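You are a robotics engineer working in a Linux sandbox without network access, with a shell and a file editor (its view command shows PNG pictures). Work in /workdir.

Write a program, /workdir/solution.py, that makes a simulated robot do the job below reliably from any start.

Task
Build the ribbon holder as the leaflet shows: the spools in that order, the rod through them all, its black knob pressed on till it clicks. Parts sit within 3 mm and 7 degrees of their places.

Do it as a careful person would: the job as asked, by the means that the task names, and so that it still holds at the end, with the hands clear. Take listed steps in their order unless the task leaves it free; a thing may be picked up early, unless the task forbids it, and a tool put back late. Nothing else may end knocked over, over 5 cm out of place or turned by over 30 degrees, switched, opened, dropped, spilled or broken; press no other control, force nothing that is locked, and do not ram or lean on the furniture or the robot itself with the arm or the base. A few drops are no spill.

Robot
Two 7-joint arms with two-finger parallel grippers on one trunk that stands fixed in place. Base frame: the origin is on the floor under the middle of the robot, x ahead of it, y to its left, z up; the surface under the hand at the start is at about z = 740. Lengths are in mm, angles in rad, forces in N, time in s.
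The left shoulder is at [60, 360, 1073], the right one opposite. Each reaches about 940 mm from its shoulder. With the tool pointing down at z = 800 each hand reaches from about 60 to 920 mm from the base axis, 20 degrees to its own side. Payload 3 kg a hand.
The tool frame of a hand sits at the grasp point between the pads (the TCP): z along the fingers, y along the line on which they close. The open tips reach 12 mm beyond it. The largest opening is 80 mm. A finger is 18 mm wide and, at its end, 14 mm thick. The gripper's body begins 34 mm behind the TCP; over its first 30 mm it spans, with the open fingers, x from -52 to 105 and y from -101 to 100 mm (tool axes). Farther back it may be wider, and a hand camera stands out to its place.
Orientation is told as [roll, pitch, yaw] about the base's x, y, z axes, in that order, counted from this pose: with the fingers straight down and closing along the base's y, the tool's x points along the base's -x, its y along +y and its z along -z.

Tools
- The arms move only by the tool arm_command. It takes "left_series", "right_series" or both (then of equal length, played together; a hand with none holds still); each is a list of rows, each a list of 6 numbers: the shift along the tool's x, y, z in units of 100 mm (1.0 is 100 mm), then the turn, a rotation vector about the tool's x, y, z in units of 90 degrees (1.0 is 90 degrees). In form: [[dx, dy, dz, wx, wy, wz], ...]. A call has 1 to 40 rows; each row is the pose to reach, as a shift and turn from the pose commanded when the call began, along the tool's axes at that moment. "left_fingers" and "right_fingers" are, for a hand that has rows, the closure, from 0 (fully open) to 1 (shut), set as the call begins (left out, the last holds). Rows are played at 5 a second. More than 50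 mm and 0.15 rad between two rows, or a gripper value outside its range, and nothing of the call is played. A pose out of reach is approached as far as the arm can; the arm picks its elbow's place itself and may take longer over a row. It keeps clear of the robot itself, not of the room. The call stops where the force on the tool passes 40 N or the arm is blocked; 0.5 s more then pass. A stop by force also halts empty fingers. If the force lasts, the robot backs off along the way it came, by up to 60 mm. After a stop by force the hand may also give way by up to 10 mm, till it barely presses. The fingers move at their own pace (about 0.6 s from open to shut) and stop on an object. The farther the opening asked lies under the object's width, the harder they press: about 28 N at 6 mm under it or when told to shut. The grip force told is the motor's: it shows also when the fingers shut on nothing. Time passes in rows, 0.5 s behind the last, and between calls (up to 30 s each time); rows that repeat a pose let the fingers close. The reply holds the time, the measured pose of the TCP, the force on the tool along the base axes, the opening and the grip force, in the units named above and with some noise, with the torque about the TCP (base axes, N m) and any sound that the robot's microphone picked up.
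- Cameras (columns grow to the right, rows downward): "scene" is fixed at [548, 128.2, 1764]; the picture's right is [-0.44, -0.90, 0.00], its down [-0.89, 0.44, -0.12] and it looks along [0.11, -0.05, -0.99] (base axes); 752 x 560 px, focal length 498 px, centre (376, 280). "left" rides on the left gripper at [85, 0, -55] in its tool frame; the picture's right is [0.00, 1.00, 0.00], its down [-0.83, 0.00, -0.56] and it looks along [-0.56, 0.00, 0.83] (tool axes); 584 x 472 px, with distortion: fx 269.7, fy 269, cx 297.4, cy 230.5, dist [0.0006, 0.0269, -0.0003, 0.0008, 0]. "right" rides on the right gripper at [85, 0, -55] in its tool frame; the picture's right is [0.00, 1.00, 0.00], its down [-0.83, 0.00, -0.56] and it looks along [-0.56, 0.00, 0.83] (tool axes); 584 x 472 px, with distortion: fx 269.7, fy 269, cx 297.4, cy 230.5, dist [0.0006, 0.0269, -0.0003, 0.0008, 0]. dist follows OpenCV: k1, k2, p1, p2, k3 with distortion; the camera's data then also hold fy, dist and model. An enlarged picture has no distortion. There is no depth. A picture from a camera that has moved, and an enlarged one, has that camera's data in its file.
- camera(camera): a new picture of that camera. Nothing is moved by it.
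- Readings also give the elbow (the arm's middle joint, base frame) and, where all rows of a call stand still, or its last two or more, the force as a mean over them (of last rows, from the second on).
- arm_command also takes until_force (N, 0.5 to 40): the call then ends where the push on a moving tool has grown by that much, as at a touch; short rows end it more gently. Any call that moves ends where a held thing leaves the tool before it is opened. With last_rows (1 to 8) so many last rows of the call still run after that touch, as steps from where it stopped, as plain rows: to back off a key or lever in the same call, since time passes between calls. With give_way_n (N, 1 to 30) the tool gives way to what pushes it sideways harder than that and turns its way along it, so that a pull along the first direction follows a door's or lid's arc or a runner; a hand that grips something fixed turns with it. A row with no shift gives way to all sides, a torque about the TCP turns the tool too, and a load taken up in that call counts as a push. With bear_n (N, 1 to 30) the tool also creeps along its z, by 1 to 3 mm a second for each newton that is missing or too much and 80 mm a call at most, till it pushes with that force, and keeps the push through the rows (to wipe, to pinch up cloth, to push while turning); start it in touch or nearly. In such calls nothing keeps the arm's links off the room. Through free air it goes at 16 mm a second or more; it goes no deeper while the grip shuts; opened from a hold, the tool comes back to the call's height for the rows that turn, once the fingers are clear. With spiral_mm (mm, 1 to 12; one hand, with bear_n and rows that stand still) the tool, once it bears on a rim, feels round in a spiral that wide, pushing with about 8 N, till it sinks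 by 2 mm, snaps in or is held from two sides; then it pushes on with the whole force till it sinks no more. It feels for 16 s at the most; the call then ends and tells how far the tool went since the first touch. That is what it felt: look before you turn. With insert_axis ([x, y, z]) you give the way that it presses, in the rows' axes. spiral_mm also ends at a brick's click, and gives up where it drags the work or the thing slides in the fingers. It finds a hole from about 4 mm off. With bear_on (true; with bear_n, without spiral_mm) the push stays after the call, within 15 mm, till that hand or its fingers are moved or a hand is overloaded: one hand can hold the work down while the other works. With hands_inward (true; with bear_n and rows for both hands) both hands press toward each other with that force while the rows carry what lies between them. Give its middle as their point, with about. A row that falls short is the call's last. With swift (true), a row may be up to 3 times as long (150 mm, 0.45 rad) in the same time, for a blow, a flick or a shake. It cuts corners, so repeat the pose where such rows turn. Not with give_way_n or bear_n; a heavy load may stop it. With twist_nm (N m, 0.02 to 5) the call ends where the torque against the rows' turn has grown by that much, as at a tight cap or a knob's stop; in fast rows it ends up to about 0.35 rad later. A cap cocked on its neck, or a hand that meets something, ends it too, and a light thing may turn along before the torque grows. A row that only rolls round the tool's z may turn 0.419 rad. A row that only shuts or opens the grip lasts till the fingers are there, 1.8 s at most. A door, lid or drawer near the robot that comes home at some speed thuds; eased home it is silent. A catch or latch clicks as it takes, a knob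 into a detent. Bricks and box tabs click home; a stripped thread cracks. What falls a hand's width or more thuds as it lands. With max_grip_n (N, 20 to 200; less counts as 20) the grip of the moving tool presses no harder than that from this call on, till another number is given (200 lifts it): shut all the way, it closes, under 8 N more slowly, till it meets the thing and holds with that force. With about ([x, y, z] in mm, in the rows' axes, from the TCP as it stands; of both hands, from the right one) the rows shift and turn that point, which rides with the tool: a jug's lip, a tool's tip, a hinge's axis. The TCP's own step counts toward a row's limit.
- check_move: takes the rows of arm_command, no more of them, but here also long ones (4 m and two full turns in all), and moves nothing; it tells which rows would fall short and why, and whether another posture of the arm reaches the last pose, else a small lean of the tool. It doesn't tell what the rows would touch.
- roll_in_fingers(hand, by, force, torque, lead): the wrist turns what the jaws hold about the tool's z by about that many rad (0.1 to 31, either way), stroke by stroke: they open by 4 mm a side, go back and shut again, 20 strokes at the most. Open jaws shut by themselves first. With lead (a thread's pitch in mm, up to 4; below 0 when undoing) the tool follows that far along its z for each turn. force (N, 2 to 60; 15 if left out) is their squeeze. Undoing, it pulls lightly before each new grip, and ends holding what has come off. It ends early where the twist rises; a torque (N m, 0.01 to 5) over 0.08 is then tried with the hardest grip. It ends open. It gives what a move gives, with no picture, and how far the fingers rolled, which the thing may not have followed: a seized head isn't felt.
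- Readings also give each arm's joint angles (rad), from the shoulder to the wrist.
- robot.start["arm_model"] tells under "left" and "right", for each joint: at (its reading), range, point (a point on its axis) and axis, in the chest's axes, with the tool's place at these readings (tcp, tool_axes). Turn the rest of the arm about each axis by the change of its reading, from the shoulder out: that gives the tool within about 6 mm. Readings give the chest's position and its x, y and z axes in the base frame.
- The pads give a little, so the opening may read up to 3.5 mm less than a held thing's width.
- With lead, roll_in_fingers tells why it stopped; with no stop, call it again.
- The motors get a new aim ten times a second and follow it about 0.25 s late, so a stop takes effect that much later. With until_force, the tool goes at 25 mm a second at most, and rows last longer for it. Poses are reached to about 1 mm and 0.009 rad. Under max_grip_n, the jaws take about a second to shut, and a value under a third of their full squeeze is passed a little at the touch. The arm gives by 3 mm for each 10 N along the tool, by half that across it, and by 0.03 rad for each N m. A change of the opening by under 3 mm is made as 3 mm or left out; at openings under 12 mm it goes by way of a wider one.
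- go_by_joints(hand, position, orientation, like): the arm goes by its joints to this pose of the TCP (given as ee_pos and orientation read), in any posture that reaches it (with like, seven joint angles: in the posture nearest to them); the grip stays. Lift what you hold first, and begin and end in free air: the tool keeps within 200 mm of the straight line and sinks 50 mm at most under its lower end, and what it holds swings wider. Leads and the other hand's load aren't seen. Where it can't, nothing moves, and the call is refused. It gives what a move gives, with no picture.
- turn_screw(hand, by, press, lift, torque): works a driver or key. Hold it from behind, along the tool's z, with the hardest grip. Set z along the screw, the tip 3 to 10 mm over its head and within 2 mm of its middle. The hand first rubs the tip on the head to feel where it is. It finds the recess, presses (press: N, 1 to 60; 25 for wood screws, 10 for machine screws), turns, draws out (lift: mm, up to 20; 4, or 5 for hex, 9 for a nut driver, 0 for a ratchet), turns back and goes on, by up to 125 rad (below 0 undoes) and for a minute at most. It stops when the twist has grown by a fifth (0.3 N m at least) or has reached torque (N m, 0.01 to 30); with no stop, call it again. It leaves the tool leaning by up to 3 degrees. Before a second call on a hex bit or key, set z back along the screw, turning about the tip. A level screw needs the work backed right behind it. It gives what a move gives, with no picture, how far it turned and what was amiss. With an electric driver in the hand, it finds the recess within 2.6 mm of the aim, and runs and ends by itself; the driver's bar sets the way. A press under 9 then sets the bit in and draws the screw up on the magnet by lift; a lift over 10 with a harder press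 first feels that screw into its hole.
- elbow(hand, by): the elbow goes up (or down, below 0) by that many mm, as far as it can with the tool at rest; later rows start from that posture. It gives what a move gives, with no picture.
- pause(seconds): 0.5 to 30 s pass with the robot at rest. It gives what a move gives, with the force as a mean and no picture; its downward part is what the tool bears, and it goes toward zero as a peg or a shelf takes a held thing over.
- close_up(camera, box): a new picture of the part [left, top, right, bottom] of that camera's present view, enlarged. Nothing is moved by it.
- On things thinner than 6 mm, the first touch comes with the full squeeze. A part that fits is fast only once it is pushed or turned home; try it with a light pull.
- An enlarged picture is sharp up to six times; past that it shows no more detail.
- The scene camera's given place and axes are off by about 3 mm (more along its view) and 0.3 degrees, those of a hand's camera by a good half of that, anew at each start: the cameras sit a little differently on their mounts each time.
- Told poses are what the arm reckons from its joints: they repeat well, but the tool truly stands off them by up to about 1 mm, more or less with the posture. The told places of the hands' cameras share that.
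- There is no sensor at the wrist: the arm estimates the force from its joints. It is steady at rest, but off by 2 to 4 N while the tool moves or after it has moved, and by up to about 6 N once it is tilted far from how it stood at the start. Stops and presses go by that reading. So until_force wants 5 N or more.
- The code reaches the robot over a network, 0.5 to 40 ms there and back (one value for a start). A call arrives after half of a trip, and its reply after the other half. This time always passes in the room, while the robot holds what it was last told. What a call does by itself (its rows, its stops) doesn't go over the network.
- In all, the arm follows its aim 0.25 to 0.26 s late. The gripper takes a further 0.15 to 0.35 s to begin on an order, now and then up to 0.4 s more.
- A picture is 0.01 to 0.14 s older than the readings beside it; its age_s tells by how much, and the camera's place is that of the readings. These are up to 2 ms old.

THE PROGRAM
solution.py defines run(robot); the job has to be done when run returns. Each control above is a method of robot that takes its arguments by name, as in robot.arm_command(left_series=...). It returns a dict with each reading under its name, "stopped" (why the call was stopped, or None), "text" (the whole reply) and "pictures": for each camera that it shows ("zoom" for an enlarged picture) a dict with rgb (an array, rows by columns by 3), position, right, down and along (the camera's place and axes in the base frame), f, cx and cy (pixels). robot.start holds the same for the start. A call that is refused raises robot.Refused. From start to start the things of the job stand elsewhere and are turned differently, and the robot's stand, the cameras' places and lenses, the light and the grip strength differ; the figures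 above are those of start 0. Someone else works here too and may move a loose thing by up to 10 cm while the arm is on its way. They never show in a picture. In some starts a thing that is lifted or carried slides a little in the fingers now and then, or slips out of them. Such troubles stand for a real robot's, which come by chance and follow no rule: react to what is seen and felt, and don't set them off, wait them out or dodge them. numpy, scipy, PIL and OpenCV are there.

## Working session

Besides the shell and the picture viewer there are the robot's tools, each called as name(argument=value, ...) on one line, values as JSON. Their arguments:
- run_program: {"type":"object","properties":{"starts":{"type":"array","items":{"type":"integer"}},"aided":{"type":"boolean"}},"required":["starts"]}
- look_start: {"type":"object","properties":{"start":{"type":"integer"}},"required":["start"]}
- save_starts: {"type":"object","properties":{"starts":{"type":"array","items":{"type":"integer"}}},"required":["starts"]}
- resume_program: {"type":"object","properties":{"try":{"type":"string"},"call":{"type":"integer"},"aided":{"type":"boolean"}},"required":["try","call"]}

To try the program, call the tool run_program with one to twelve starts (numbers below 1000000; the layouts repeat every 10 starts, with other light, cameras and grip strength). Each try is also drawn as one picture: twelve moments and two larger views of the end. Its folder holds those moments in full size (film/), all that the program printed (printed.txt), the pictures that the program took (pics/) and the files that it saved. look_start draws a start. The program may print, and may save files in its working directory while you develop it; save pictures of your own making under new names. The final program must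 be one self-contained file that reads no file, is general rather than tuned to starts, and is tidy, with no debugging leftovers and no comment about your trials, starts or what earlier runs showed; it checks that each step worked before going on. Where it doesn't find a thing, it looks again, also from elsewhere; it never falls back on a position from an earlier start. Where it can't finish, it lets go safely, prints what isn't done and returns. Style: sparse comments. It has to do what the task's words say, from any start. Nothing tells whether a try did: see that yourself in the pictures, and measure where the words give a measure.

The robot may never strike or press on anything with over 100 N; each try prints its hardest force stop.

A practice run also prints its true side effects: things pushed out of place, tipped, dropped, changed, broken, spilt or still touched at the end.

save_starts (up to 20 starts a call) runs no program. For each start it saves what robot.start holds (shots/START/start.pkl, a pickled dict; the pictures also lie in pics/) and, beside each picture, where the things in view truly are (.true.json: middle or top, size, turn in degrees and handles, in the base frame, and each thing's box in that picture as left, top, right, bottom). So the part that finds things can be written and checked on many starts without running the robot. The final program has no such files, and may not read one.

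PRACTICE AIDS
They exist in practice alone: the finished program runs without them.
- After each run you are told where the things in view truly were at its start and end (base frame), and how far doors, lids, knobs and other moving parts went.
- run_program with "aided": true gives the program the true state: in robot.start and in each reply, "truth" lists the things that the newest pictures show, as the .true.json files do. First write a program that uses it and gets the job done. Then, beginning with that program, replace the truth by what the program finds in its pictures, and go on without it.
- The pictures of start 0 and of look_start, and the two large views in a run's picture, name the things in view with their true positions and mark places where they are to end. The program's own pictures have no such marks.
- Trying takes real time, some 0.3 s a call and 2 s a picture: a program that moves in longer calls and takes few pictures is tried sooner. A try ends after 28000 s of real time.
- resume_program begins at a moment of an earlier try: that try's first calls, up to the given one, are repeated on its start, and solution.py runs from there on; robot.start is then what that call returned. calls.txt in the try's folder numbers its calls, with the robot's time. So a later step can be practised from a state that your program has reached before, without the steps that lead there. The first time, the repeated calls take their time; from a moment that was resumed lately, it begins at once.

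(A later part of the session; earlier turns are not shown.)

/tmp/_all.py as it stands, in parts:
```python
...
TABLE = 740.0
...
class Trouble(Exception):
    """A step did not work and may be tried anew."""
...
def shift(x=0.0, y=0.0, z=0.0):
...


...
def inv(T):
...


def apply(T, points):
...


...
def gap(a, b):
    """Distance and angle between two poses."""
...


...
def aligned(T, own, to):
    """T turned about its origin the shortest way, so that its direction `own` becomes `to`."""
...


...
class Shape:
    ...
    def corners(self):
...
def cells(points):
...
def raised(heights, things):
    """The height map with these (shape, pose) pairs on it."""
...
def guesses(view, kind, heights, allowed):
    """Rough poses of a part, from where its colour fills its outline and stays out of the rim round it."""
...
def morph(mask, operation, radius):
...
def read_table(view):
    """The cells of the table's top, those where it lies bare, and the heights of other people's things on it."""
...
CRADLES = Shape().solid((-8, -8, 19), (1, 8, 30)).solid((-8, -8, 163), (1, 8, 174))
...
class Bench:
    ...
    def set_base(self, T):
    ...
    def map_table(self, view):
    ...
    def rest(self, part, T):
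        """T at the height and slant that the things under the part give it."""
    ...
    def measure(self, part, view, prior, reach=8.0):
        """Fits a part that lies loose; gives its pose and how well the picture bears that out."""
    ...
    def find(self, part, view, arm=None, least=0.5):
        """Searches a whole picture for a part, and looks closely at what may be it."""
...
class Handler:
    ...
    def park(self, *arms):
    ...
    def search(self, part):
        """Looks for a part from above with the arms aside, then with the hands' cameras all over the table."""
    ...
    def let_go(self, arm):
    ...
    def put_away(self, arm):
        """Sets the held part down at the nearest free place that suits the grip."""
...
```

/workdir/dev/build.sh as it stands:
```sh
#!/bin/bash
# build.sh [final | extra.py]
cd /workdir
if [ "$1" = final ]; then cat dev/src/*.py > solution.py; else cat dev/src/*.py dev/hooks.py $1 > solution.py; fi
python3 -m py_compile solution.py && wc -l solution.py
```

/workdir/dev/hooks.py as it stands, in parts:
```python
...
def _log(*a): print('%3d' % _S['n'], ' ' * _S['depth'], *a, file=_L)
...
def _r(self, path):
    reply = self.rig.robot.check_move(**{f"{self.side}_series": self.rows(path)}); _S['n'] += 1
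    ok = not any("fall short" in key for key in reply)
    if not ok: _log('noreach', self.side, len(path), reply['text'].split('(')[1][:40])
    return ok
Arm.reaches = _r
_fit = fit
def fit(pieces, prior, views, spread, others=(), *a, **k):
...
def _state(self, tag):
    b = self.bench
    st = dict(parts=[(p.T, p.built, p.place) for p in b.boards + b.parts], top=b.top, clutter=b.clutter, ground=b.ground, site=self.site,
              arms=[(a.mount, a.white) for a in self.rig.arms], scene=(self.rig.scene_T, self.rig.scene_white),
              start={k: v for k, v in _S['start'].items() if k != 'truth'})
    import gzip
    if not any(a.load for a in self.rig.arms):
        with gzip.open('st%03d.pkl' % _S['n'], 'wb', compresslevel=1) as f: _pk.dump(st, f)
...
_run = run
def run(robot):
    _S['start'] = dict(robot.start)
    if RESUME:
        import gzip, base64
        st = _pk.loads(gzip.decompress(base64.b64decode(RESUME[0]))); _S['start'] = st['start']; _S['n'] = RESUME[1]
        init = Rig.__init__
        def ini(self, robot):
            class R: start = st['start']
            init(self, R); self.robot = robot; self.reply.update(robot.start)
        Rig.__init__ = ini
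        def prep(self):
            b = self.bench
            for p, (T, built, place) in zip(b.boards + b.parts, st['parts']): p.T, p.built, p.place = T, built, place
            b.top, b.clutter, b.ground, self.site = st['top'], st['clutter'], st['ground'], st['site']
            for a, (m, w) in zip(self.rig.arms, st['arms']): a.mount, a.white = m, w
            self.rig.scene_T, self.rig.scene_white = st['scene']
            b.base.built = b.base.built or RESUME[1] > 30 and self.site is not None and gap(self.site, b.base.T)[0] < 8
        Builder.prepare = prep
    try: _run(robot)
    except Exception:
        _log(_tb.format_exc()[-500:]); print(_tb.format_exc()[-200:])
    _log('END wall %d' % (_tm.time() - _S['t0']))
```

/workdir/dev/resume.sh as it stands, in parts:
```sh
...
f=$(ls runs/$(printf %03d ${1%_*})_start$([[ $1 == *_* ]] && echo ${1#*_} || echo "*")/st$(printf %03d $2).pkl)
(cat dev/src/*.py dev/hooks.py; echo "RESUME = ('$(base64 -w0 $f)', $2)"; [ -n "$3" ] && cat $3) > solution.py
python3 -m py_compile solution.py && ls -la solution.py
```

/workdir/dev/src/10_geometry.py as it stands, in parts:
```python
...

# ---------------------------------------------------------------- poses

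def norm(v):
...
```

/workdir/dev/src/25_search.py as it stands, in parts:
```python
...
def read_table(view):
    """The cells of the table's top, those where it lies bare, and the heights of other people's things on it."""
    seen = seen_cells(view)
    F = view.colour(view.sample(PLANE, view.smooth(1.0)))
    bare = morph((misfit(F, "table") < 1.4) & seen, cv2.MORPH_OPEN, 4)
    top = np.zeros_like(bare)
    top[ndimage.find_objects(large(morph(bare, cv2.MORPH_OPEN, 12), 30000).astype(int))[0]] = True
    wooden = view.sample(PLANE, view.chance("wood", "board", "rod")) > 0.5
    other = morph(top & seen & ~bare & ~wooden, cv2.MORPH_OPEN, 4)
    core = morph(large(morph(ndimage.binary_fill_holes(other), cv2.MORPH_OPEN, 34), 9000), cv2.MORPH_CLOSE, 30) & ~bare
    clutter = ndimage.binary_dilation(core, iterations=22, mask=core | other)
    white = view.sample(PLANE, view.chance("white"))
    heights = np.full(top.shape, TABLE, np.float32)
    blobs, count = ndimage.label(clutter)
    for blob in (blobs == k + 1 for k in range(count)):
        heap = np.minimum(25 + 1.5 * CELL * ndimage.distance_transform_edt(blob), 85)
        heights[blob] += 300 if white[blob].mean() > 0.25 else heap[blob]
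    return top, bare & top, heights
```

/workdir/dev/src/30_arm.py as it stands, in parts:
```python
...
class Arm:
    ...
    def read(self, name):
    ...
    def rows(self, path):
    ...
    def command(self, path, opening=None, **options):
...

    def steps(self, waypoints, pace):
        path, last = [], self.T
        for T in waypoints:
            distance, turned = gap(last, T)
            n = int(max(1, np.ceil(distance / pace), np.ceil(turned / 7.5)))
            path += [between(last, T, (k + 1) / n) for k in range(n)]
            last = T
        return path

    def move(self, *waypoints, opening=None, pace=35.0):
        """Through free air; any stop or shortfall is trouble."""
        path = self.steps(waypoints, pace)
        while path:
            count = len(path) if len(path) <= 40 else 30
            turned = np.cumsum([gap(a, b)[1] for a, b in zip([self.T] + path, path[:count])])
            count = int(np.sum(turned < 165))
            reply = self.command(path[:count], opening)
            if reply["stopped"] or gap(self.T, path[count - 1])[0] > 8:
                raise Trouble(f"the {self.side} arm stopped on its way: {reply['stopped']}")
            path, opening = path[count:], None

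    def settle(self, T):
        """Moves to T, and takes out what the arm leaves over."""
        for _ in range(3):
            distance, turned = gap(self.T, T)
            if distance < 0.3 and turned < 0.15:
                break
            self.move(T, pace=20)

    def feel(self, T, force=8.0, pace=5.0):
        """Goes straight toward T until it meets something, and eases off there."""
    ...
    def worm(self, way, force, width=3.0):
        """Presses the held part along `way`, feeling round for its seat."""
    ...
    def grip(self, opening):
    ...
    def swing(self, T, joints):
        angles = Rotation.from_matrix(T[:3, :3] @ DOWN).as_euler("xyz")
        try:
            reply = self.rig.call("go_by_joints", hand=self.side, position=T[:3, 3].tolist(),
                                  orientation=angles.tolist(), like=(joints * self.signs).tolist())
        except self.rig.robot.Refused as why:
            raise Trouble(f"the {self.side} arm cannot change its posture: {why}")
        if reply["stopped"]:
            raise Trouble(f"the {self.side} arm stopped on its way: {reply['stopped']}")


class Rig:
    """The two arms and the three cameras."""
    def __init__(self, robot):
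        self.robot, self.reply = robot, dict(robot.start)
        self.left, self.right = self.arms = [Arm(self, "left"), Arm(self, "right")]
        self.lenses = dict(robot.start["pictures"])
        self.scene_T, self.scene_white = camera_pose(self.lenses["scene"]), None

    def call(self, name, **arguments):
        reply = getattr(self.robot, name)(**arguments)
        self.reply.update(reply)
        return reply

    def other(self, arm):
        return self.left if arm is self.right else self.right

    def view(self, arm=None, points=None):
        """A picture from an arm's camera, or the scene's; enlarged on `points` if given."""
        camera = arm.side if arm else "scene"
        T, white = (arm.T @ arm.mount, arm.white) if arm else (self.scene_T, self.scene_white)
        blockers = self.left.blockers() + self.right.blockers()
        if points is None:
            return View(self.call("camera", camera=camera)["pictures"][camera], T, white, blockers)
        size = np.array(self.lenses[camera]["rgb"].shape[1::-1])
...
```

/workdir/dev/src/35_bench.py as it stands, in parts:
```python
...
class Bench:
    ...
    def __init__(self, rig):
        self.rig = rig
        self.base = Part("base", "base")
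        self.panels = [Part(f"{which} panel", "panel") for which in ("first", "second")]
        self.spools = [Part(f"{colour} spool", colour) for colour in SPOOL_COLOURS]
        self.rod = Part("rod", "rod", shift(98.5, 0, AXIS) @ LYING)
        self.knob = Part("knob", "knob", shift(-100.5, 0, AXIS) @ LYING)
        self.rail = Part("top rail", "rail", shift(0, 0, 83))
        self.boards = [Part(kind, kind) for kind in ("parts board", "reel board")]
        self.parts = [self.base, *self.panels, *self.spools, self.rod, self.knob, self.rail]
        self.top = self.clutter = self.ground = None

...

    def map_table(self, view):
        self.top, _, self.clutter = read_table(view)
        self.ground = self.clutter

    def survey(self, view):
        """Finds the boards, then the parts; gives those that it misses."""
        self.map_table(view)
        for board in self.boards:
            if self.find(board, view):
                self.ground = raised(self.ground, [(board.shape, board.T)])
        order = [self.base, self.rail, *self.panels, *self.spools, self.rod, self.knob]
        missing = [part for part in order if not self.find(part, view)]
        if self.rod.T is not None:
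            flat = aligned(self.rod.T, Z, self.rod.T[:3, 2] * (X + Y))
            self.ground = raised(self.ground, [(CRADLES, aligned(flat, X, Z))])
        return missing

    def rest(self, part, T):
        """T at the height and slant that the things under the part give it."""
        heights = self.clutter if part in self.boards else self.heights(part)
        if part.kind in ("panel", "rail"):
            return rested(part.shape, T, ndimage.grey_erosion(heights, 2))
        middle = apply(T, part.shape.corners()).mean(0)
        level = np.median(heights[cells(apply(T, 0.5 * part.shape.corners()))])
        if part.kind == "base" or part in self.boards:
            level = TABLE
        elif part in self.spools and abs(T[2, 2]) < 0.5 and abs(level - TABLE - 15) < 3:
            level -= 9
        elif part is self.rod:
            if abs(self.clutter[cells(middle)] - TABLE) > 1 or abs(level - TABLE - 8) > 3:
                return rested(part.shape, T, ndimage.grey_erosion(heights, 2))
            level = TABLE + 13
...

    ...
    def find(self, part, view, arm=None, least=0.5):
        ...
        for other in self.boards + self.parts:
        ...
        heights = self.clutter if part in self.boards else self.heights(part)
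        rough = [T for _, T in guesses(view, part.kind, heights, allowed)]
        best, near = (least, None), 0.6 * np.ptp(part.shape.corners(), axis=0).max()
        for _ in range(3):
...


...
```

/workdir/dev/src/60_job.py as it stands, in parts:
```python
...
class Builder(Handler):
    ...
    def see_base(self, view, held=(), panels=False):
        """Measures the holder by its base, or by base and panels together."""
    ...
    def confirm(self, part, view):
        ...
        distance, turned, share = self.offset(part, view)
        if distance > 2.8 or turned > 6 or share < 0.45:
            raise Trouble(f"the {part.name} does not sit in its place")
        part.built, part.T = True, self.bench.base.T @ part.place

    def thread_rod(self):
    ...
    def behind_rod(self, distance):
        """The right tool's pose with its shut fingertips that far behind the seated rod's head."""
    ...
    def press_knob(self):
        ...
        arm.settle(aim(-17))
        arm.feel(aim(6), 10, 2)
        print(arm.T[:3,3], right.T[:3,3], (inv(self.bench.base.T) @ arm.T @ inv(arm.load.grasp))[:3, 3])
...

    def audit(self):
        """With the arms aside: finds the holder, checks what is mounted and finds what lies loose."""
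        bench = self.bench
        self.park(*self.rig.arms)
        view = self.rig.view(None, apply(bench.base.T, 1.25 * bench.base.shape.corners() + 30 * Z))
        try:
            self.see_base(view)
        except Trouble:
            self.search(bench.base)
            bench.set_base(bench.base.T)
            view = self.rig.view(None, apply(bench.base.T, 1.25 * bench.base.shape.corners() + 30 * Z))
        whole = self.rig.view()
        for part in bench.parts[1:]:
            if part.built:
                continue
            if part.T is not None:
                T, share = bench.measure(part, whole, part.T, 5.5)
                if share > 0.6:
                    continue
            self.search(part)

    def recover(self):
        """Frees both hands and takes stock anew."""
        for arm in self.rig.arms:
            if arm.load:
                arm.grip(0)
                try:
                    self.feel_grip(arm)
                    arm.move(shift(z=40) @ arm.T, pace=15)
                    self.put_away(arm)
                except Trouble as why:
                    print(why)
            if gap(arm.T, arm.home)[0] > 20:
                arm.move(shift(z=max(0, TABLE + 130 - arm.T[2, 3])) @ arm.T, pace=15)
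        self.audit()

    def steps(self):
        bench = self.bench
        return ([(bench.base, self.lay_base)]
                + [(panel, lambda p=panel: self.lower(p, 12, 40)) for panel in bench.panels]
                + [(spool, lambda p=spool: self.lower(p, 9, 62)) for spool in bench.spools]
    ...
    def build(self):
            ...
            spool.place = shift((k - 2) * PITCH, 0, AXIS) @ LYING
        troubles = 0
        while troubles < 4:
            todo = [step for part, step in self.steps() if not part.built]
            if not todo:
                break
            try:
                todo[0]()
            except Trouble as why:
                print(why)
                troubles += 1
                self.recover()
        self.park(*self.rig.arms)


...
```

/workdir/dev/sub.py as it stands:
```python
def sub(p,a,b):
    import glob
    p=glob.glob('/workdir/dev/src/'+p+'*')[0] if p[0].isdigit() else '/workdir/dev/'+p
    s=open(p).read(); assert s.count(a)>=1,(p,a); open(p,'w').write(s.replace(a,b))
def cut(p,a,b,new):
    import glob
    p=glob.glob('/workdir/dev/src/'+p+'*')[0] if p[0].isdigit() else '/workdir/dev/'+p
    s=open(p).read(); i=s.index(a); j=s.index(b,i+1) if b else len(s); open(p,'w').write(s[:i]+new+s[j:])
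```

View /tmp/a.png

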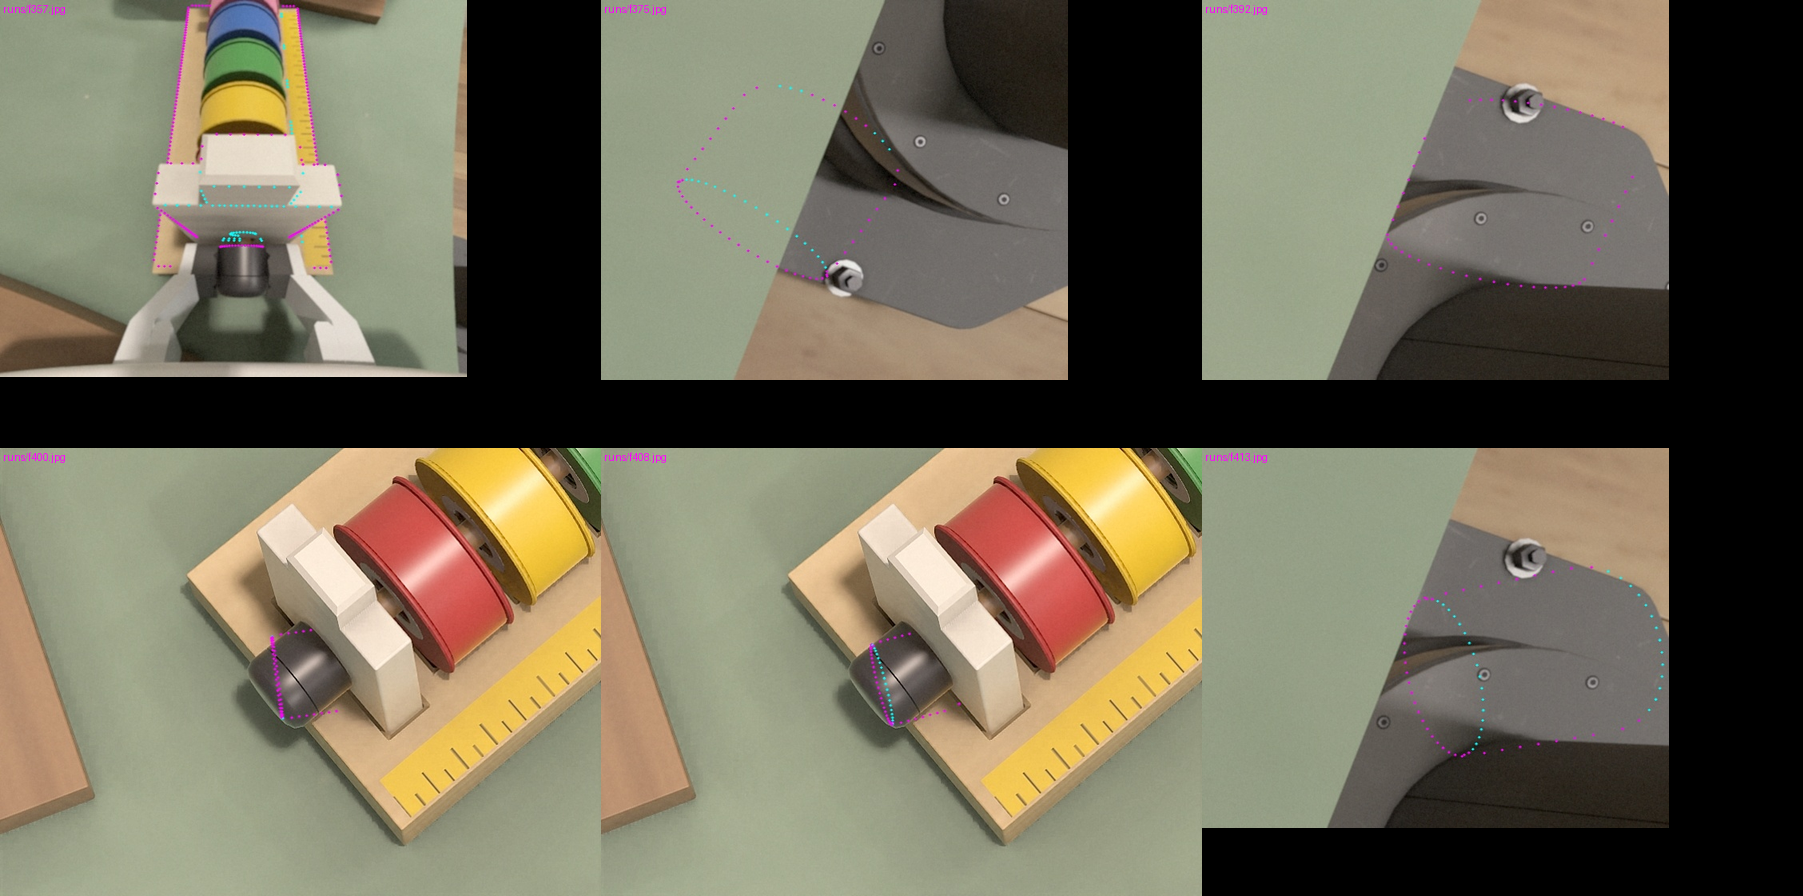

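```bash
cd /workdir && python3 - <<'E'
exec(open('dev/sub.py').read())
# arm / rig
cut('30','    def move(self','    def settle','''    def move(self, *waypoints, opening=None, pace=35.0):
        """Through free air; any stop or shortfall is trouble."""
        path = self.steps(waypoints, pace)
        while path:
            count = len(path) if len(path) <= 40 else 30
            turned = np.cumsum([gap(a, b)[1] for a, b in zip([self.T] + path, path[:count])])
            count = int(np.sum(turned < 165))
            end, reply = path[count - 1], self.command(path[:count], opening)
            if not reply["stopped"] and 3 < gap(self.T, end)[0] < 25:
                reply = self.command(self.steps([end], pace))
            if reply["stopped"] or gap(self.T, end)[0] > 8:
                raise Trouble(f"the {self.side} arm stopped on its way: {reply['stopped'] or 'out of reach'}")
            path, opening = path[count:], None

''')
cut('30','        try:\n            reply = self.rig.call("go_by_joints"','        if reply["stopped"]:\n            raise Trouble(f"the {self.side} arm stopped on its way: {reply[\'stopped\']}")\n\n\nclass Rig','''        reply = self.rig.call("go_by_joints", hand=self.side, position=T[:3, 3].tolist(),
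                              orientation=angles.tolist(), like=(joints * self.signs).tolist())
''')
cut('30','    def call(self, name','    def other(','''    def call(self, name, **arguments):
        try:
            reply = getattr(self.robot, name)(**arguments)
        except self.robot.Refused as why:
            raise Trouble(f"{name} was refused: {why}")
        self.reply.update(reply)
        self.sounds += str(reply.get("heard", ""))
        return reply

    def squeeze(self, force):
        """Both hands press toward each other."""
        still = [[0.0] * 6] * 12
        self.call("arm_command", left_series=still, right_series=still, bear_n=force, hands_inward=True)

''')
sub('30','''        self.robot, self.reply = robot, dict(robot.start)
''','''        self.robot, self.reply, self.sounds = robot, dict(robot.start), ""
''')
sub('30','''        reply = self.rig.robot.check_move(**{f"{self.side}_series": self.rows(path)})
        return not any("fall short" in key for key in reply)
''','''        try:
            reply = self.rig.robot.check_move(**{f"{self.side}_series": self.rows(path)})
        except self.rig.robot.Refused:
            return False
        return not any("fall short" in key for key in reply)
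''')
sub('hooks.py','''    reply = self.rig.robot.check_move(**{f"{self.side}_series": self.rows(path)}); _S['n'] += 1
''','''    try: reply = self.rig.robot.check_move(**{f"{self.side}_series": self.rows(path)}); _S['n'] += 1
    except self.rig.robot.Refused as e: _log('check refused', str(e)[:80]); return False
''')
# bench
cut('35','    def map_table','    def rest(','''    def map_table(self, view):
        self.top, self.clutter = read_table(view)
        self.ground = self.clutter

    def map_boards(self):
        self.ground = raised(self.clutter, [(board.shape, board.T) for board in self.boards if board.T is not None])
        if self.cradles is not None:
            self.ground = raised(self.ground, [(CRADLES, self.boards[0].T @ self.cradles)])

    def survey(self, view):
        """Finds the boards, then the parts; gives those that it misses."""
        for board in self.boards:
            self.find(board, view)
        self.map_boards()
        order = [self.base, self.rail, *self.panels, *self.spools, self.rod, self.knob]
        missing = [part for part in order if not self.find(part, view)]
        if self.rod.T is not None and self.boards[0].T is not None:
            flat = aligned(self.rod.T, Z, self.rod.T[:3, 2] * (X + Y))
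            self.cradles = inv(self.boards[0].T) @ aligned(flat, X, Z)
            self.map_boards()
        return missing

''')
sub('35','self.top = self.clutter = self.ground = None','self.top = self.clutter = self.ground = self.cradles = None')
sub('25','    return top, bare & top, heights','    return top, heights')
sub('25',"The cells of the table's top, those where it lies bare, and the heights of other people's things on it.","The cells of the table's top, and the heights of other people's things on it.")
sub('35','''        rough = [T for _, T in guesses(view, part.kind, heights, allowed)]
''','''        inside = morph(self.top, cv2.MORPH_ERODE, 20)
        rough = [T for _, T in guesses(view, part.kind, heights, allowed)
                 if inside[cells(apply(T, part.shape.corners()).mean(0))]]
''')
# knob
cut('60','        arm.feel(aim(6), 10, 2)','    def audit','''        self.rig.sounds = ""
        arm.feel(aim(6), 10, 2)
        if (inv(aim()) @ arm.T)[:3, 3] @ aim()[:3, :3].T @ self.bench.base.T[:3, 0] < -5:
            arm.worm(self.bench.base.T[:3, 0], 12)
        for force in (22, 30):
            if not self.clicked():
                self.rig.squeeze(force)
        self.rig.squeeze(2)
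        if self.clicked():
            self.let_go(arm)
            knob.built, knob.T = True, self.bench.base.T @ knob.place
        else:
            arm.move(aim(-25), pace=10)
        arm.move(shift(z=50) @ arm.T)
        right.move(self.behind_rod(15), shift(z=60) @ self.behind_rod(15))
        if not knob.built:
            raise Trouble("the knob did not click")
        self.confirm(knob, self.rig.view(arm, apply(self.bench.base.T, 1.3 * self.bench.base.shape.corners())))

    def clicked(self):
        return "snap" in self.rig.sounds or "click" in self.rig.sounds

''')
sub('60','''        if (inv(aim()) @ arm.T)[:3, 3] @ aim()[:3, :3].T @ self.bench.base.T[:3, 0] < -5:
            arm.worm(self.bench.base.T[:3, 0], 12)
''','''        along = self.bench.base.T[:3, 0]
        if (aim() - arm.T)[:3, 3] @ along > 5:
            arm.worm(along, 12)
''')
sub('60','''        if distance > 2.8 or turned > 6 or share < 0.45:
            raise Trouble(f"the {part.name} does not sit in its place")
        part.built, part.T = True, self.bench.base.T @ part.place
''','''        part.T = self.bench.base.T @ part.place
        part.built = distance < 2.8 and turned < 6 and share > 0.45 or part is self.bench.knob
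        if not part.built:
            raise Trouble(f"the {part.name} does not sit in its place")
''')
cut('60','    def audit','    def steps','''    def audit(self):
        """With the arms aside: finds the boards, the holder and what lies loose anew."""
        bench = self.bench
        self.park(*self.rig.arms)
        whole = self.rig.view()
        for board in bench.boards:
            if board.T is not None:
                T, share = bench.measure(board, whole, board.T)
                if share > 0.6:
                    board.T = T
                    continue
            bench.find(board, whole)
        bench.map_boards()
        try:
            self.see_base(self.rig.view(None, apply(bench.base.T, 1.25 * bench.base.shape.corners() + 30 * Z)))
        except Trouble:
            self.search(bench.base)
            bench.set_base(bench.base.T)
        for part in bench.parts[1:]:
            if not part.built and (part.T is None or bench.measure(part, whole, part.T, 5.5)[1] < 0.6):
                attempt(self.search, part)

    def free(self, arm):
        """Sets down what a hand holds, and lifts the hand clear."""
        if arm.load:
            arm.grip(0)
            if attempt(self.feel_grip, arm):
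                arm.move(shift(z=40) @ arm.T, pace=15)
                self.put_away(arm)
        if gap(arm.T, arm.home)[0] > 20 and arm.T[2, 3] < TABLE + 130:
            arm.move(shift(z=TABLE + 130 - arm.T[2, 3]) @ arm.T, pace=15)

    def recover(self):
        """Frees both hands and takes stock anew."""
        for arm in 3 * self.rig.arms:
            attempt(self.free, arm)
        for arm in 2 * self.rig.arms:
            attempt(self.park, arm)
        attempt(self.audit)

''')
cut('60','        troubles = 0','def run(','''        troubles = 0
        while troubles < 8:
            todo = [step for part, step in self.steps() if not part.built]
            if not todo:
                break
            if not attempt(todo[0]):
                troubles += 1
                self.recover()
        self.park(*self.rig.arms)


''')
sub('10','''# ---------------------------------------------------------------- poses
''','''def attempt(action, *arguments):
    try:
        action(*arguments)
    except Trouble as why:
        print(why)
        return False
    return True


# ---------------------------------------------------------------- poses
''')
sub('hooks.py',"ground=b.ground, site=self.site,","ground=b.ground, site=self.site, cradles=b.cradles,")
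sub('hooks.py',"            for a, (m, w) in zip(self.rig.arms, st['arms'])","            b.cradles = st.get('cradles')\n            for a, (m, w) in zip(self.rig.arms, st['arms'])")
E
grep -n "map_table\|read_table" dev/src/*.py dev/*.py; sed -n '/def swing/,/^class Rig/p' dev/src/30_arm.py
```

```text
dev/src/25_search.py:119:def read_table(view):
dev/src/35_bench.py:45:    def map_table(self, view):
dev/src/35_bench.py:46:        self.top, self.clutter = read_table(view)
dev/src/60_job.py:18:        bench.map_table(view)
    def swing(self, T, joints):
        angles = Rotation.from_matrix(T[:3, :3] @ DOWN).as_euler("xyz")
        reply = self.rig.call("go_by_joints", hand=self.side, position=T[:3, 3].tolist(),
                              orientation=angles.tolist(), like=(joints * self.signs).tolist())
        if reply["stopped"]:
            raise Trouble(f"the {self.side} arm stopped on its way: {reply['stopped']}")


class Rig:
```

```bash
cd /workdir && python3 - <<'E'
exec(open('dev/sub.py').read())
sub('35','''        for board in self.boards:
            self.find(board, view)
        self.map_boards()
''','''        self.map_table(view)
        for board in self.boards:
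            self.find(board, view)
        self.map_boards()
''')
E
dev/build.sh
```

```text
1843 solution.py
```

run_program(starts=[101,102,103,104,105,106,107,108,109])

```text
start 101: the program ran to its end; ended at 972 s after 674 calls; force stops 2, the hardest at 44 N; side effects: none; picture: runs/028_start101/film.png
truly, at the start (base frame, mm): ribbon holder base middle [796.0, -159.0, 751.0], turned -102.0 degrees; satin ribbon spool middle [795.0, 48.0, 771.0], turned 38.0 degrees; satin ribbon spool middle [705.0, 131.0, 771.0], turned 38.0 degrees; satin ribbon spool middle [795.0, 158.0, 771.0], turned 38.0 degrees; satin ribbon spool middle [705.0, 75.0, 771.0], turned 38.0 degrees; satin ribbon spool middle [795.0, 103.0, 771.0], turned 38.0 degrees; end panel middle [935.0, -267.0, 746.0], turned -121.0 degrees; end panel middle [637.0, -177.0, 746.0], turned 7.0 degrees; spool rod middle [730.0, -497.0, 764.0], turned -91.0 degrees; top rail middle [704.0, -383.0, 754.0], turned -151.0 degrees; rod knob middle [633.0, -278.0, 750.0], turned -91.0 degrees; holder parts board middle [730.0, -421.0, 752.0], turned -91.0 degrees
truly, at the end (base frame, mm): ribbon holder base middle [629.0, -88.0, 757.0], turned -90.0 degrees; satin ribbon spool middle [633.0, -33.0, 795.0], turned 88.0 degrees; satin ribbon spool middle [634.0, -61.0, 792.0], turned 87.0 degrees; satin ribbon spool middle [634.0, -90.0, 789.0], turned 22.0 degrees; satin ribbon spool middle [633.0, -119.0, 786.0], turned -3.0 degrees; satin ribbon spool middle [632.0, -148.0, 783.0], turned -4.0 degrees; end panel middle [634.0, -18.0, 819.0], turned -91.0 degrees; end panel middle [638.0, -175.0, 801.0], turned -15.0 degrees; spool rod middle [634.0, -96.0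, 792.0], turned 0.0 degrees; top rail middle [803.0, -147.0, 746.0], turned -90.0 degrees; rod knob middle [634.0, 7.0, 804.0], turned -179.0 degrees; holder parts board middle [731.0, -420.0, 752.0], turned -91.0 degrees
the fingers did not close on the first panel
go_by_joints was refused: it found no way there; nothing moved
the left arm stopped on its way: stopped in row 2 (left hand): the force on the tool passed its limit at 40 N (the readings are from after the stop); the commanded pose is now the measured one
solution.py:543: RuntimeWarning: invalid value encountered in divide
  pattern = (mask / mask.sum() - 1.2 * rim / rim.sum()).astype(np.float32)
the knob cannot be made out in the fingers
the knob cannot be made out in the fingers
the knob cannot be made out in the fingers
the top rail does not go into its seat
the top rail does not go into its seat

start 102: the program ran to its end; ended at 2 s after 1 calls; force stops 0; side effects: none; picture: runs/028_start102/film.png
truly, at the start (base frame, mm): ribbon holder base middle [756.0, -77.0, 751.0], turned -113.0 degrees; satin ribbon spool middle [795.0, 98.0, 771.0], turned 38.0 degrees; satin ribbon spool middle [705.0, 181.0, 771.0], turned 38.0 degrees; satin ribbon spool middle [795.0, 208.0, 771.0], turned 38.0 degrees; satin ribbon spool middle [705.0, 125.0, 771.0], turned 38.0 degrees; satin ribbon spool middle [795.0, 153.0, 771.0], turned 38.0 degrees; end panel middle [866.0, -282.0, 754.0], turned 13.0 degrees; end panel middle [612.0, -178.0, 746.0], turned -94.0 degrees; spool rod middle [757.0, -457.0, 764.0], turned -87.0 degrees; top rail middle [726.0, -388.0, 754.0], turned 3.0 degrees; rod knob middle [636.0, -331.0, 758.0], turned -115.0 degrees; holder parts board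 middle [753.0, -382.0, 752.0], turned -87.0 degrees; reel board middle [750.0, 153.0, 747.0], turned -90.0 degrees; yellow t-shirt middle [772.0, -623.0, 762.0], its own corners (two of the hem, then the upper outer ends) [[721.0, -630.0, 745.0], [740.0, -621.0, 742.0], [810.0, -680.0, 741.0], [688.0, -545.0, 741.0]], the middle of its top edge [820.0, -579.0, 742.0], 22% lying open
truly, at the end (base frame, mm): ribbon holder base middle [756.0, -77.0, 751.0], turned -113.0 degrees; satin ribbon spool middle [795.0, 98.0, 771.0], turned 38.0 degrees; satin ribbon spool middle [705.0, 181.0, 771.0], turned 38.0 degrees; satin ribbon spool middle [795.0, 208.0, 771.0], turned 38.0 degrees; satin ribbon spool middle [705.0, 125.0, 771.0], turned 38.0 degrees; satin ribbon spool middle [795.0, 153.0, 771.0], turned 38.0 degrees; end panel middle [866.0, -282.0, 754.0], turned 13.0 degrees; end panel middle [612.0, -178.0, 746.0], turned -94.0 degrees; spool rod middle [757.0, -457.0, 764.0], turned -87.0 degrees; top rail middle [726.0, -388.0, 754.0], turned 3.0 degrees; rod knob middle [636.0, -331.0, 758.0], turned -115.0 degrees; holder parts board middle [753.0, -382.0, 752.0], turned -87.0 degrees; yellow t-shirt middle [772.0, -623.0, 762.0], its own corners (two of the hem, then the upper outer ends) [[721.0, -630.0, 745.0], [740.0, -621.0, 742.0], [810.0, -680.0, 741.0], [688.0, -545.0, 741.0]], the middle of its top edge [820.0, -579.0, 742.0], 22% lying open
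e]["rgb"])
                ~~~~~~~~^^^^^^^^^^^^^^^^^^^^^^^^^^^^^
  File "solution.py", line 274, in white_of
    raise Trouble("the table is not in view")
<run_path>.Trouble: the table is not in view

start 103: the program ran to its end; ended at 847 s after 658 calls; force stops 5, the hardest at 55 N; side effects: none; picture: runs/028_start103/film.png
truly, at the start (base frame, mm): ribbon holder base middle [824.0, 80.0, 751.0], turned 47.0 degrees; satin ribbon spool middle [795.0, 248.0, 771.0], turned 38.0 degrees; satin ribbon spool middle [705.0, 331.0, 771.0], turned 38.0 degrees; satin ribbon spool middle [795.0, 358.0, 771.0], turned 38.0 degrees; satin ribbon spool middle [705.0, 275.0, 771.0], turned 38.0 degrees; satin ribbon spool middle [795.0, 303.0, 771.0], turned 38.0 degrees; end panel middle [628.0, 137.0, 746.0], turned 2.0 degrees; end panel middle [632.0, -3.0, 746.0], turned -91.0 degrees; spool rod middle [784.0, -278.0, 764.0], turned -80.0 degrees; top rail middle [745.0, -214.0, 754.0], turned 10.0 degrees; rod knob middle [645.0, -290.0, 758.0], turned 105.0 degrees; holder parts board middle [770.0, -204.0, 752.0], turned -80.0 degrees; reel board middle [750.0, 303.0, 747.0], turned -90.0 degrees; yellow t-shirt middle [772.0, -473.0, 762.0], its own corners (two of the hem, then the upper outer ends) [[721.0, -480.0, 745.0], [740.0, -471.0, 742.0], [810.0, -530.0, 741.0], [688.0, -395.0, 741.0]], the middle of its top edge [820.0, -429.0, 742.0], 22% lying open
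truly, at the end (base frame, mm): ribbon holder base middle [658.0, 157.0, 751.0], turned -69.0 degrees; satin ribbon spool middle [638.0, 212.0, 778.0], turned -159.0 degrees; satin ribbon spool middle [648.0, 184.0, 778.0], turned -159.0 degrees; satin ribbon spool middle [658.0, 157.0, 778.0], turned -159.0 degrees; satin ribbon spool middle [668.0, 130.0, 778.0], turned -159.0 degrees; satin ribbon spool middle [678.0, 103.0, 778.0], turned 21.0 degrees; end panel middle [628.0, 236.0, 796.0], turned -69.0 degrees; end panel middle [688.0, 79.0, 796.0], turned 111.0 degrees; spool rod middle [659.0, 155.0, 778.0], turned 21.0 degrees; top rail middle [745.0, -215.0, 754.0], turned 10.0 degrees; rod knob middle [652.0, 278.0, 765.0], turned -75.0 degrees
the fingers met something above the knob
there is no way to take the knob
the right arm stopped on its way: out of reach
the right arm stopped on its way: out of reach
the right arm stopped on its way: out of reach
the right arm stopped on its way: out of reach
the right arm stopped on its way: out of reach
the right arm stopped on its way: out of reach
the right arm stopped on its way: out of reach
the knob did not click
the left arm stopped on its way: out of reach
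the right arm stopped on its way: stopped in row 9 (left hand): the force on the tool passed its limit at 40 N (the readings are from after the stop); the commanded pose is now the measured one
the left arm stopped on its way: stopped in row 3 (right hand): the force on the tool passed its limit at 40 N (the readings are from after the stop) (hand on the other arm); the commanded pose is now the measured one
the knob did not click
go_by_joints was refused: it found no way there; nothing moved
go_by_joints was refused: it found no way there; nothing moved
go_by_joints was refused: it found no way there; nothing moved
the knob did not click
the left arm stopped on its way: stopped in row 1 (left hand): the force on the tool passed its limit at 55 N (the readings are from after the stop); the commanded pose is now the measured one
the left arm stopped on its way: stopped in row 30 (left hand): the force on the tool passed its limit at 40 N (the readings are from after the stop); the commanded pose is now the measured one

start 104: the program ran to its end; ended at 436 s after 309 calls; force stops 0; side effects: none; picture: runs/028_start104/film.png
truly, at the start (base frame, mm): ribbon holder base middle [769.0, -60.0, 751.0], turned -94.0 degrees; satin ribbon spool middle [790.0, 151.0, 771.0], turned 37.0 degrees; satin ribbon spool middle [702.0, 236.0, 771.0], turned 36.0 degrees; satin ribbon spool middle [793.0, 260.0, 771.0], turned 36.0 degrees; satin ribbon spool middle [700.0, 180.0, 771.0], turned 37.0 degrees; satin ribbon spool middle [791.0, 206.0, 771.0], turned 36.0 degrees; end panel middle [649.0, -174.0, 751.0], turned 75.0 degrees; end panel middle [849.0, -222.0, 754.0], turned 160.0 degrees; spool rod middle [732.0, -380.0, 764.0],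 turned -87.0 degrees; top rail middle [700.0, -311.0, 754.0], turned 3.0 degrees; rod knob middle [897.0, -98.0, 750.0], turned 33.0 degrees; reel board middle [746.0, 207.0, 747.0], turned -91.0 degrees; holder parts board middle [727.0, -305.0, 752.0], turned -87.0 degrees
truly, at the end (base frame, mm): ribbon holder base middle [630.0, 2.0, 751.0], turned -91.0 degrees; satin ribbon spool middle [631.0, 60.0, 778.0], turned -1.0 degrees; satin ribbon spool middle [630.0, 31.0, 778.0], turned -1.0 degrees; satin ribbon spool middle [630.0, 1.0, 778.0], turned -1.0 degrees; satin ribbon spool middle [630.0, -27.0, 778.0], turned -1.0 degrees; satin ribbon spool middle [629.0, -56.0, 778.0], turned -1.0 degrees; end panel middle [629.0, -82.0, 796.0], turned -90.0 degrees; end panel middle [631.0, 86.0, 796.0], turned 90.0 degrees; spool rod middle [630.0, -2.0, 778.0], turned -1.0 degrees; top rail middle [631.0, 2.0, 834.0], turned 89.0 degrees; rod knob middle [632.0, 102.0, 778.0], turned -1.0 degrees; holder parts board middle [727.0, -304.0, 752.0], turned -87.0 degrees

start 105: the program ran to its end; ended at 240 s after 153 calls; force stops 0; side effects: none; picture: runs/028_start105/film.png
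truly, at the start (base frame, mm): ribbon holder base middle [783.0, -45.0, 751.0], turned 48.0 degrees; satin ribbon spool middle [795.0, 148.0, 771.0], turned 38.0 degrees; satin ribbon spool middle [705.0, 231.0, 771.0], turned 38.0 degrees; satin ribbon spool middle [795.0, 258.0, 771.0], turned 38.0 degrees; satin ribbon spool middle [705.0, 175.0, 771.0], turned 38.0 degrees; satin ribbon spool middle [795.0, 203.0, 771.0], turned 38.0 degrees; end panel middle [608.0, -25.0, 746.0], turned 131.0 degrees; end panel middle [757.0, -229.0, 754.0], turned -14.0 degrees; spool rod middle [769.0, -379.0, 764.0], turned -90.0 degrees; top rail middle [741.0, -309.0, 754.0], turned 0.0 degrees; rod knob middle [645.0, -196.0, 758.0], turned 44.0 degrees; reel board middle [750.0, 203.0, 747.0], turned -90.0 degrees; holder parts board middle [768.0, -304.0, 752.0], turned -90.0 degrees; yellow t-shirt middle [772.0, -573.0, 762.0], its own corners (two of the hem, then the upper outer ends) [[721.0, -580.0, 745.0], [740.0, -571.0, 742.0], [810.0, -630.0, 741.0], [688.0, -495.0, 741.0]], the middle of its top edge [820.0, -529.0, 742.0], 22% lying open
truly, at the end (base frame, mm): ribbon holder base middle [630.0, -20.0, 751.0], turned -90.0 degrees; satin ribbon spool middle [795.0, 148.0, 771.0], turned 38.0 degrees; satin ribbon spool middle [705.0, 231.0, 771.0], turned 38.0 degrees; satin ribbon spool middle [795.0, 258.0, 771.0], turned 38.0 degrees; satin ribbon spool middle [705.0, 175.0, 771.0], turned 38.0 degrees; satin ribbon spool middle [795.0, 203.0, 771.0], turned 38.0 degrees; end panel middle [704.0, -481.0, 751.0], turned -90.0 degrees; end panel middle [757.0, -229.0, 754.0], turned -14.0 degrees; spool rod middle [769.0, -379.0, 764.0], turned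 -90.0 degrees; top rail middle [741.0, -309.0, 754.0], turned 0.0 degrees; rod knob middle [645.0, -196.0, 758.0], turned 44.0 degrees
the fingers met something above the first panel
the fingers met something above the first panel
the fingers met something above the first panel
the fingers met something above the first panel
the fingers met something above the first panel
the fingers met something above the first panel
the fingers met something above the first panel
the fingers met something above the first panel

start 106: the program ran to its end; ended at 474 s after 362 calls; force stops 1, the hardest at 40 N; side effects: none; picture: runs/028_start106/film.png
truly, at the start (base frame, mm): ribbon holder base middle [817.0, -93.0, 751.0], turned -19.0 degrees; satin ribbon spool middle [795.0, 98.0, 771.0], turned 38.0 degrees; satin ribbon spool middle [705.0, 181.0, 771.0], turned 38.0 degrees; satin ribbon spool middle [795.0, 208.0, 771.0], turned 38.0 degrees; satin ribbon spool middle [705.0, 125.0, 771.0], turned 38.0 degrees; satin ribbon spool middle [795.0, 153.0, 771.0], turned 38.0 degrees; end panel middle [586.0, -13.0, 746.0], turned -89.0 degrees; end panel middle [597.0, -155.0, 746.0], turned -103.0 degrees; spool rod middle [773.0, -451.0, 764.0], turned -94.0 degrees; top rail middle [751.0, -379.0, 754.0], turned -4.0 degrees; rod knob middle [662.0, -203.0, 750.0], turned -44.0 degrees; holder parts board middle [778.0, -376.0, 752.0], turned -94.0 degrees; reel board middle [750.0, 153.0, 747.0], turned -90.0 degrees
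truly, at the end (base frame, mm): ribbon holder base middle [688.0, -71.0, 751.0], turned -70.0 degrees; satin ribbon spool middle [668.0, -16.0, 778.0], turned 20.0 degrees; satin ribbon spool middle [678.0, -44.0, 778.0], turned -160.0 degrees; satin ribbon spool middle [688.0, -70.0, 778.0], turned 20.0 degrees; satin ribbon spool middle [698.0, -98.0, 778.0], turned -160.0 degrees; satin ribbon spool middle [708.0, -125.0, 778.0], turned 21.0 degrees; end panel middle [717.0, -149.0, 796.0], turned 1.0 degrees; end panel middle [659.0, 8.0, 796.0], turned 1.0 degrees; spool rod middle [780.0, -452.0, 764.0], turned -94.0 degrees; top rail middle [752.0, -379.0, 754.0], turned -4.0 degrees; rod knob middle [662.0, -203.0, 750.0], turned -44.0 degrees
the base did not come to lie at its place
the fingers met something above the rod
the fingers did not close on the rod
the fingers did not close on the rod
the fingers did not close on the rod
the fingers did not close on the rod
the fingers did not close on the rod
the fingers did not close on the rod

start 107: the program ran to its end; ended at 868 s after 476 calls; force stops 0; side effects: none; picture: runs/028_start107/film.png
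truly, at the start (base frame, mm): ribbon holder base middle [745.0, -49.0, 751.0], turned -138.0 degrees; satin ribbon spool middle [795.0, 148.0, 771.0], turned 38.0 degrees; satin ribbon spool middle [705.0, 231.0, 771.0], turned 38.0 degrees; satin ribbon spool middle [795.0, 258.0, 771.0], turned 38.0 degrees; satin ribbon spool middle [705.0, 175.0, 771.0], turned 38.0 degrees; satin ribbon spool middle [795.0, 203.0, 771.0], turned 38.0 degrees; end panel middle [674.0, -223.0, 754.0], turned -5.0 degrees; end panel middle [888.0, -298.0, 752.0], turned -73.0 degrees; spool rod middle [726.0, -373.0, 764.0], turned -95.0 degrees; top rail middle [683.0, -286.0, 754.0], turned -2.0 degrees; rod knob middle [812.0, -309.0, 758.0], turned 63.0 degrees; reel board middle [750.0, 203.0, 747.0], turned -90.0 degrees; holder parts board middle [732.0, -298.0, 752.0], turned -95.0 degrees
truly, at the end (base frame, mm): ribbon holder base middle [630.0, -20.0, 751.0], turned -90.0 degrees; satin ribbon spool middle [795.0, 148.0, 771.0], turned 38.0 degrees; satin ribbon spool middle [705.0, 231.0, 771.0], turned 38.0 degrees; satin ribbon spool middle [795.0, 258.0, 771.0], turned 38.0 degrees; satin ribbon spool middle [705.0, 175.0, 771.0], turned 38.0 degrees; satin ribbon spool middle [795.0, 203.0, 771.0], turned 38.0 degrees; end panel middle [630.0, 64.0, 796.0], turned -87.0 degrees; end panel middle [896.0, -435.0, 746.0], turned -86.0 degrees; spool rod middle [719.0, -368.0, 762.0], turned -102.0 degrees; top rail middle [681.0, -288.0, 754.0], turned -3.0 degrees; rod knob middle [810.0, -314.0, 758.0], turned 62.0 degrees; holder parts board middle [729.0, -301.0, 752.0], turned -96.0 degrees
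there is no way to take the second panel
there is no way to take the second panel
there is no way to take the second panel
there is no way to take the second panel
there is no way to take the second panel
there is no way to take the second panel
there is no way to take the second panel
there is no way to take the second panel

start 108: the program ran to its end; ended at 530 s after 381 calls; force stops 0; side effects: none; picture: runs/028_start108/film.png
truly, at the start (base frame, mm): ribbon holder base middle [809.0, -99.0, 751.0], turned -7.0 degrees; satin ribbon spool middle [795.0, 98.0, 771.0], turned 38.0 degrees; satin ribbon spool middle [705.0, 181.0, 771.0], turned 38.0 degrees; satin ribbon spool middle [795.0, 208.0, 771.0], turned 38.0 degrees; satin ribbon spool middle [705.0, 125.0, 771.0], turned 38.0 degrees; satin ribbon spool middle [795.0, 153.0, 771.0], turned 38.0 degrees; end panel middle [682.0, -265.0, 754.0], turned 57.0 degrees; end panel middle [628.0, -84.0, 746.0], turned -101.0 degrees; spool rod middle [751.0, -420.0, 764.0], turned -90.0 degrees; top rail middle [723.0, -350.0, 754.0], turned 0.0 degrees; rod knob middle [698.0, -497.0, 750.0], turned -16.0 degrees; holder parts board middle [750.0, -345.0, 752.0], turned -90.0 degrees; reel board middle [750.0, 153.0, 747.0], turned -90.0 degrees; yellow t-shirt middle [772.0, -623.0, 762.0], its own corners (two of the hem, then the upper outer ends) [[721.0, -630.0, 745.0], [740.0, -621.0, 742.0], [810.0, -680.0, 741.0], [688.0, -545.0, 741.0]], the middle of its top edge [820.0, -579.0, 742.0], 22% lying open
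truly, at the end (base frame, mm): ribbon holder base middle [629.0, -66.0, 751.0], turned -90.0 degrees; satin ribbon spool middle [629.0, -9.0, 778.0], turned 0.0 degrees; satin ribbon spool middle [629.0, -37.0, 778.0], turned 180.0 degrees; satin ribbon spool middle [629.0, -67.0, 778.0], turned 180.0 degrees; satin ribbon spool middle [629.0, -96.0, 778.0], turned 180.0 degrees; satin ribbon spool middle [629.0, -124.0, 778.0], turned 0.0 degrees; end panel middle [629.0, -150.0, 796.0], turned 72.0 degrees; end panel middle [629.0, 18.0, 796.0], turned -68.0 degrees; spool rod middle [629.0, -69.0, 778.0], turned 0.0 degrees; top rail middle [629.0, -66.0, 834.0], turned 90.0 degrees; rod knob middle [629.0, 35.0, 778.0], turned 180.0 degrees
the left arm stopped on its way: stopped in row 5 (left hand): the held thing left the tool; the commanded pose is now the measured one
the blue spool slipped out of the fingers
the left arm stopped on its way: stopped in row 7 (left hand): the held thing left the tool; the commanded pose is now the measured one
the pink spool slipped out of the fingers

start 109: the program ran to its end; ended at 602 s after 409 calls; force stops 1, the hardest at 40 N; side effects: none; picture: runs/028_start109/film.png
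truly, at the start (base frame, mm): ribbon holder base middle [743.0, -144.0, 751.0], turned 136.0 degrees; satin ribbon spool middle [795.0, 48.0, 771.0], turned 38.0 degrees; satin ribbon spool middle [705.0, 131.0, 771.0], turned 38.0 degrees; satin ribbon spool middle [795.0, 158.0, 771.0], turned 38.0 degrees; satin ribbon spool middle [705.0, 75.0, 771.0], turned 38.0 degrees; satin ribbon spool middle [795.0, 103.0, 771.0], turned 38.0 degrees; end panel middle [917.0, -213.0, 746.0], turned 88.0 degrees; end panel middle [764.0, -325.0, 754.0], turned -175.0 degrees; spool rod middle [751.0, -470.0, 764.0], turned -90.0 degrees; top rail middle [707.0, -408.0, 754.0], turned -1.0 degrees; rod knob middle [668.0, -325.0, 758.0], turned 76.0 degrees; holder parts board middle [750.0, -395.0, 752.0], turned -90.0 degrees
truly, at the end (base frame, mm): ribbon holder base middle [631.0, -118.0, 751.0], turned -90.0 degrees; satin ribbon spool middle [632.0, -60.0, 778.0], turned 180.0 degrees; satin ribbon spool middle [631.0, -89.0, 778.0], turned 0.0 degrees; satin ribbon spool middle [631.0, -117.0, 778.0], turned 180.0 degrees; satin ribbon spool middle [631.0, -146.0, 778.0], turned 180.0 degrees; satin ribbon spool middle [631.0, -176.0, 778.0], turned 0.0 degrees; end panel middle [631.0, -202.0, 796.0], turned 47.0 degrees; end panel middle [632.0, -34.0, 796.0], turned 84.0 degrees; spool rod middle [631.0, -120.0, 778.0], turned 0.0 degrees; top rail middle [632.0, -117.0, 834.0], turned 90.0 degrees; rod knob middle [632.0, -17.0, 778.0], turned 180.0 degrees; holder parts board middle [750.0, -394.0, 752.0], turned -90.0 degrees
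the left arm stopped on its way: stopped in row 3 (left hand): the force on the tool passed its limit at 40 N (the readings are from after the stop); the commanded pose is now the measured one
```

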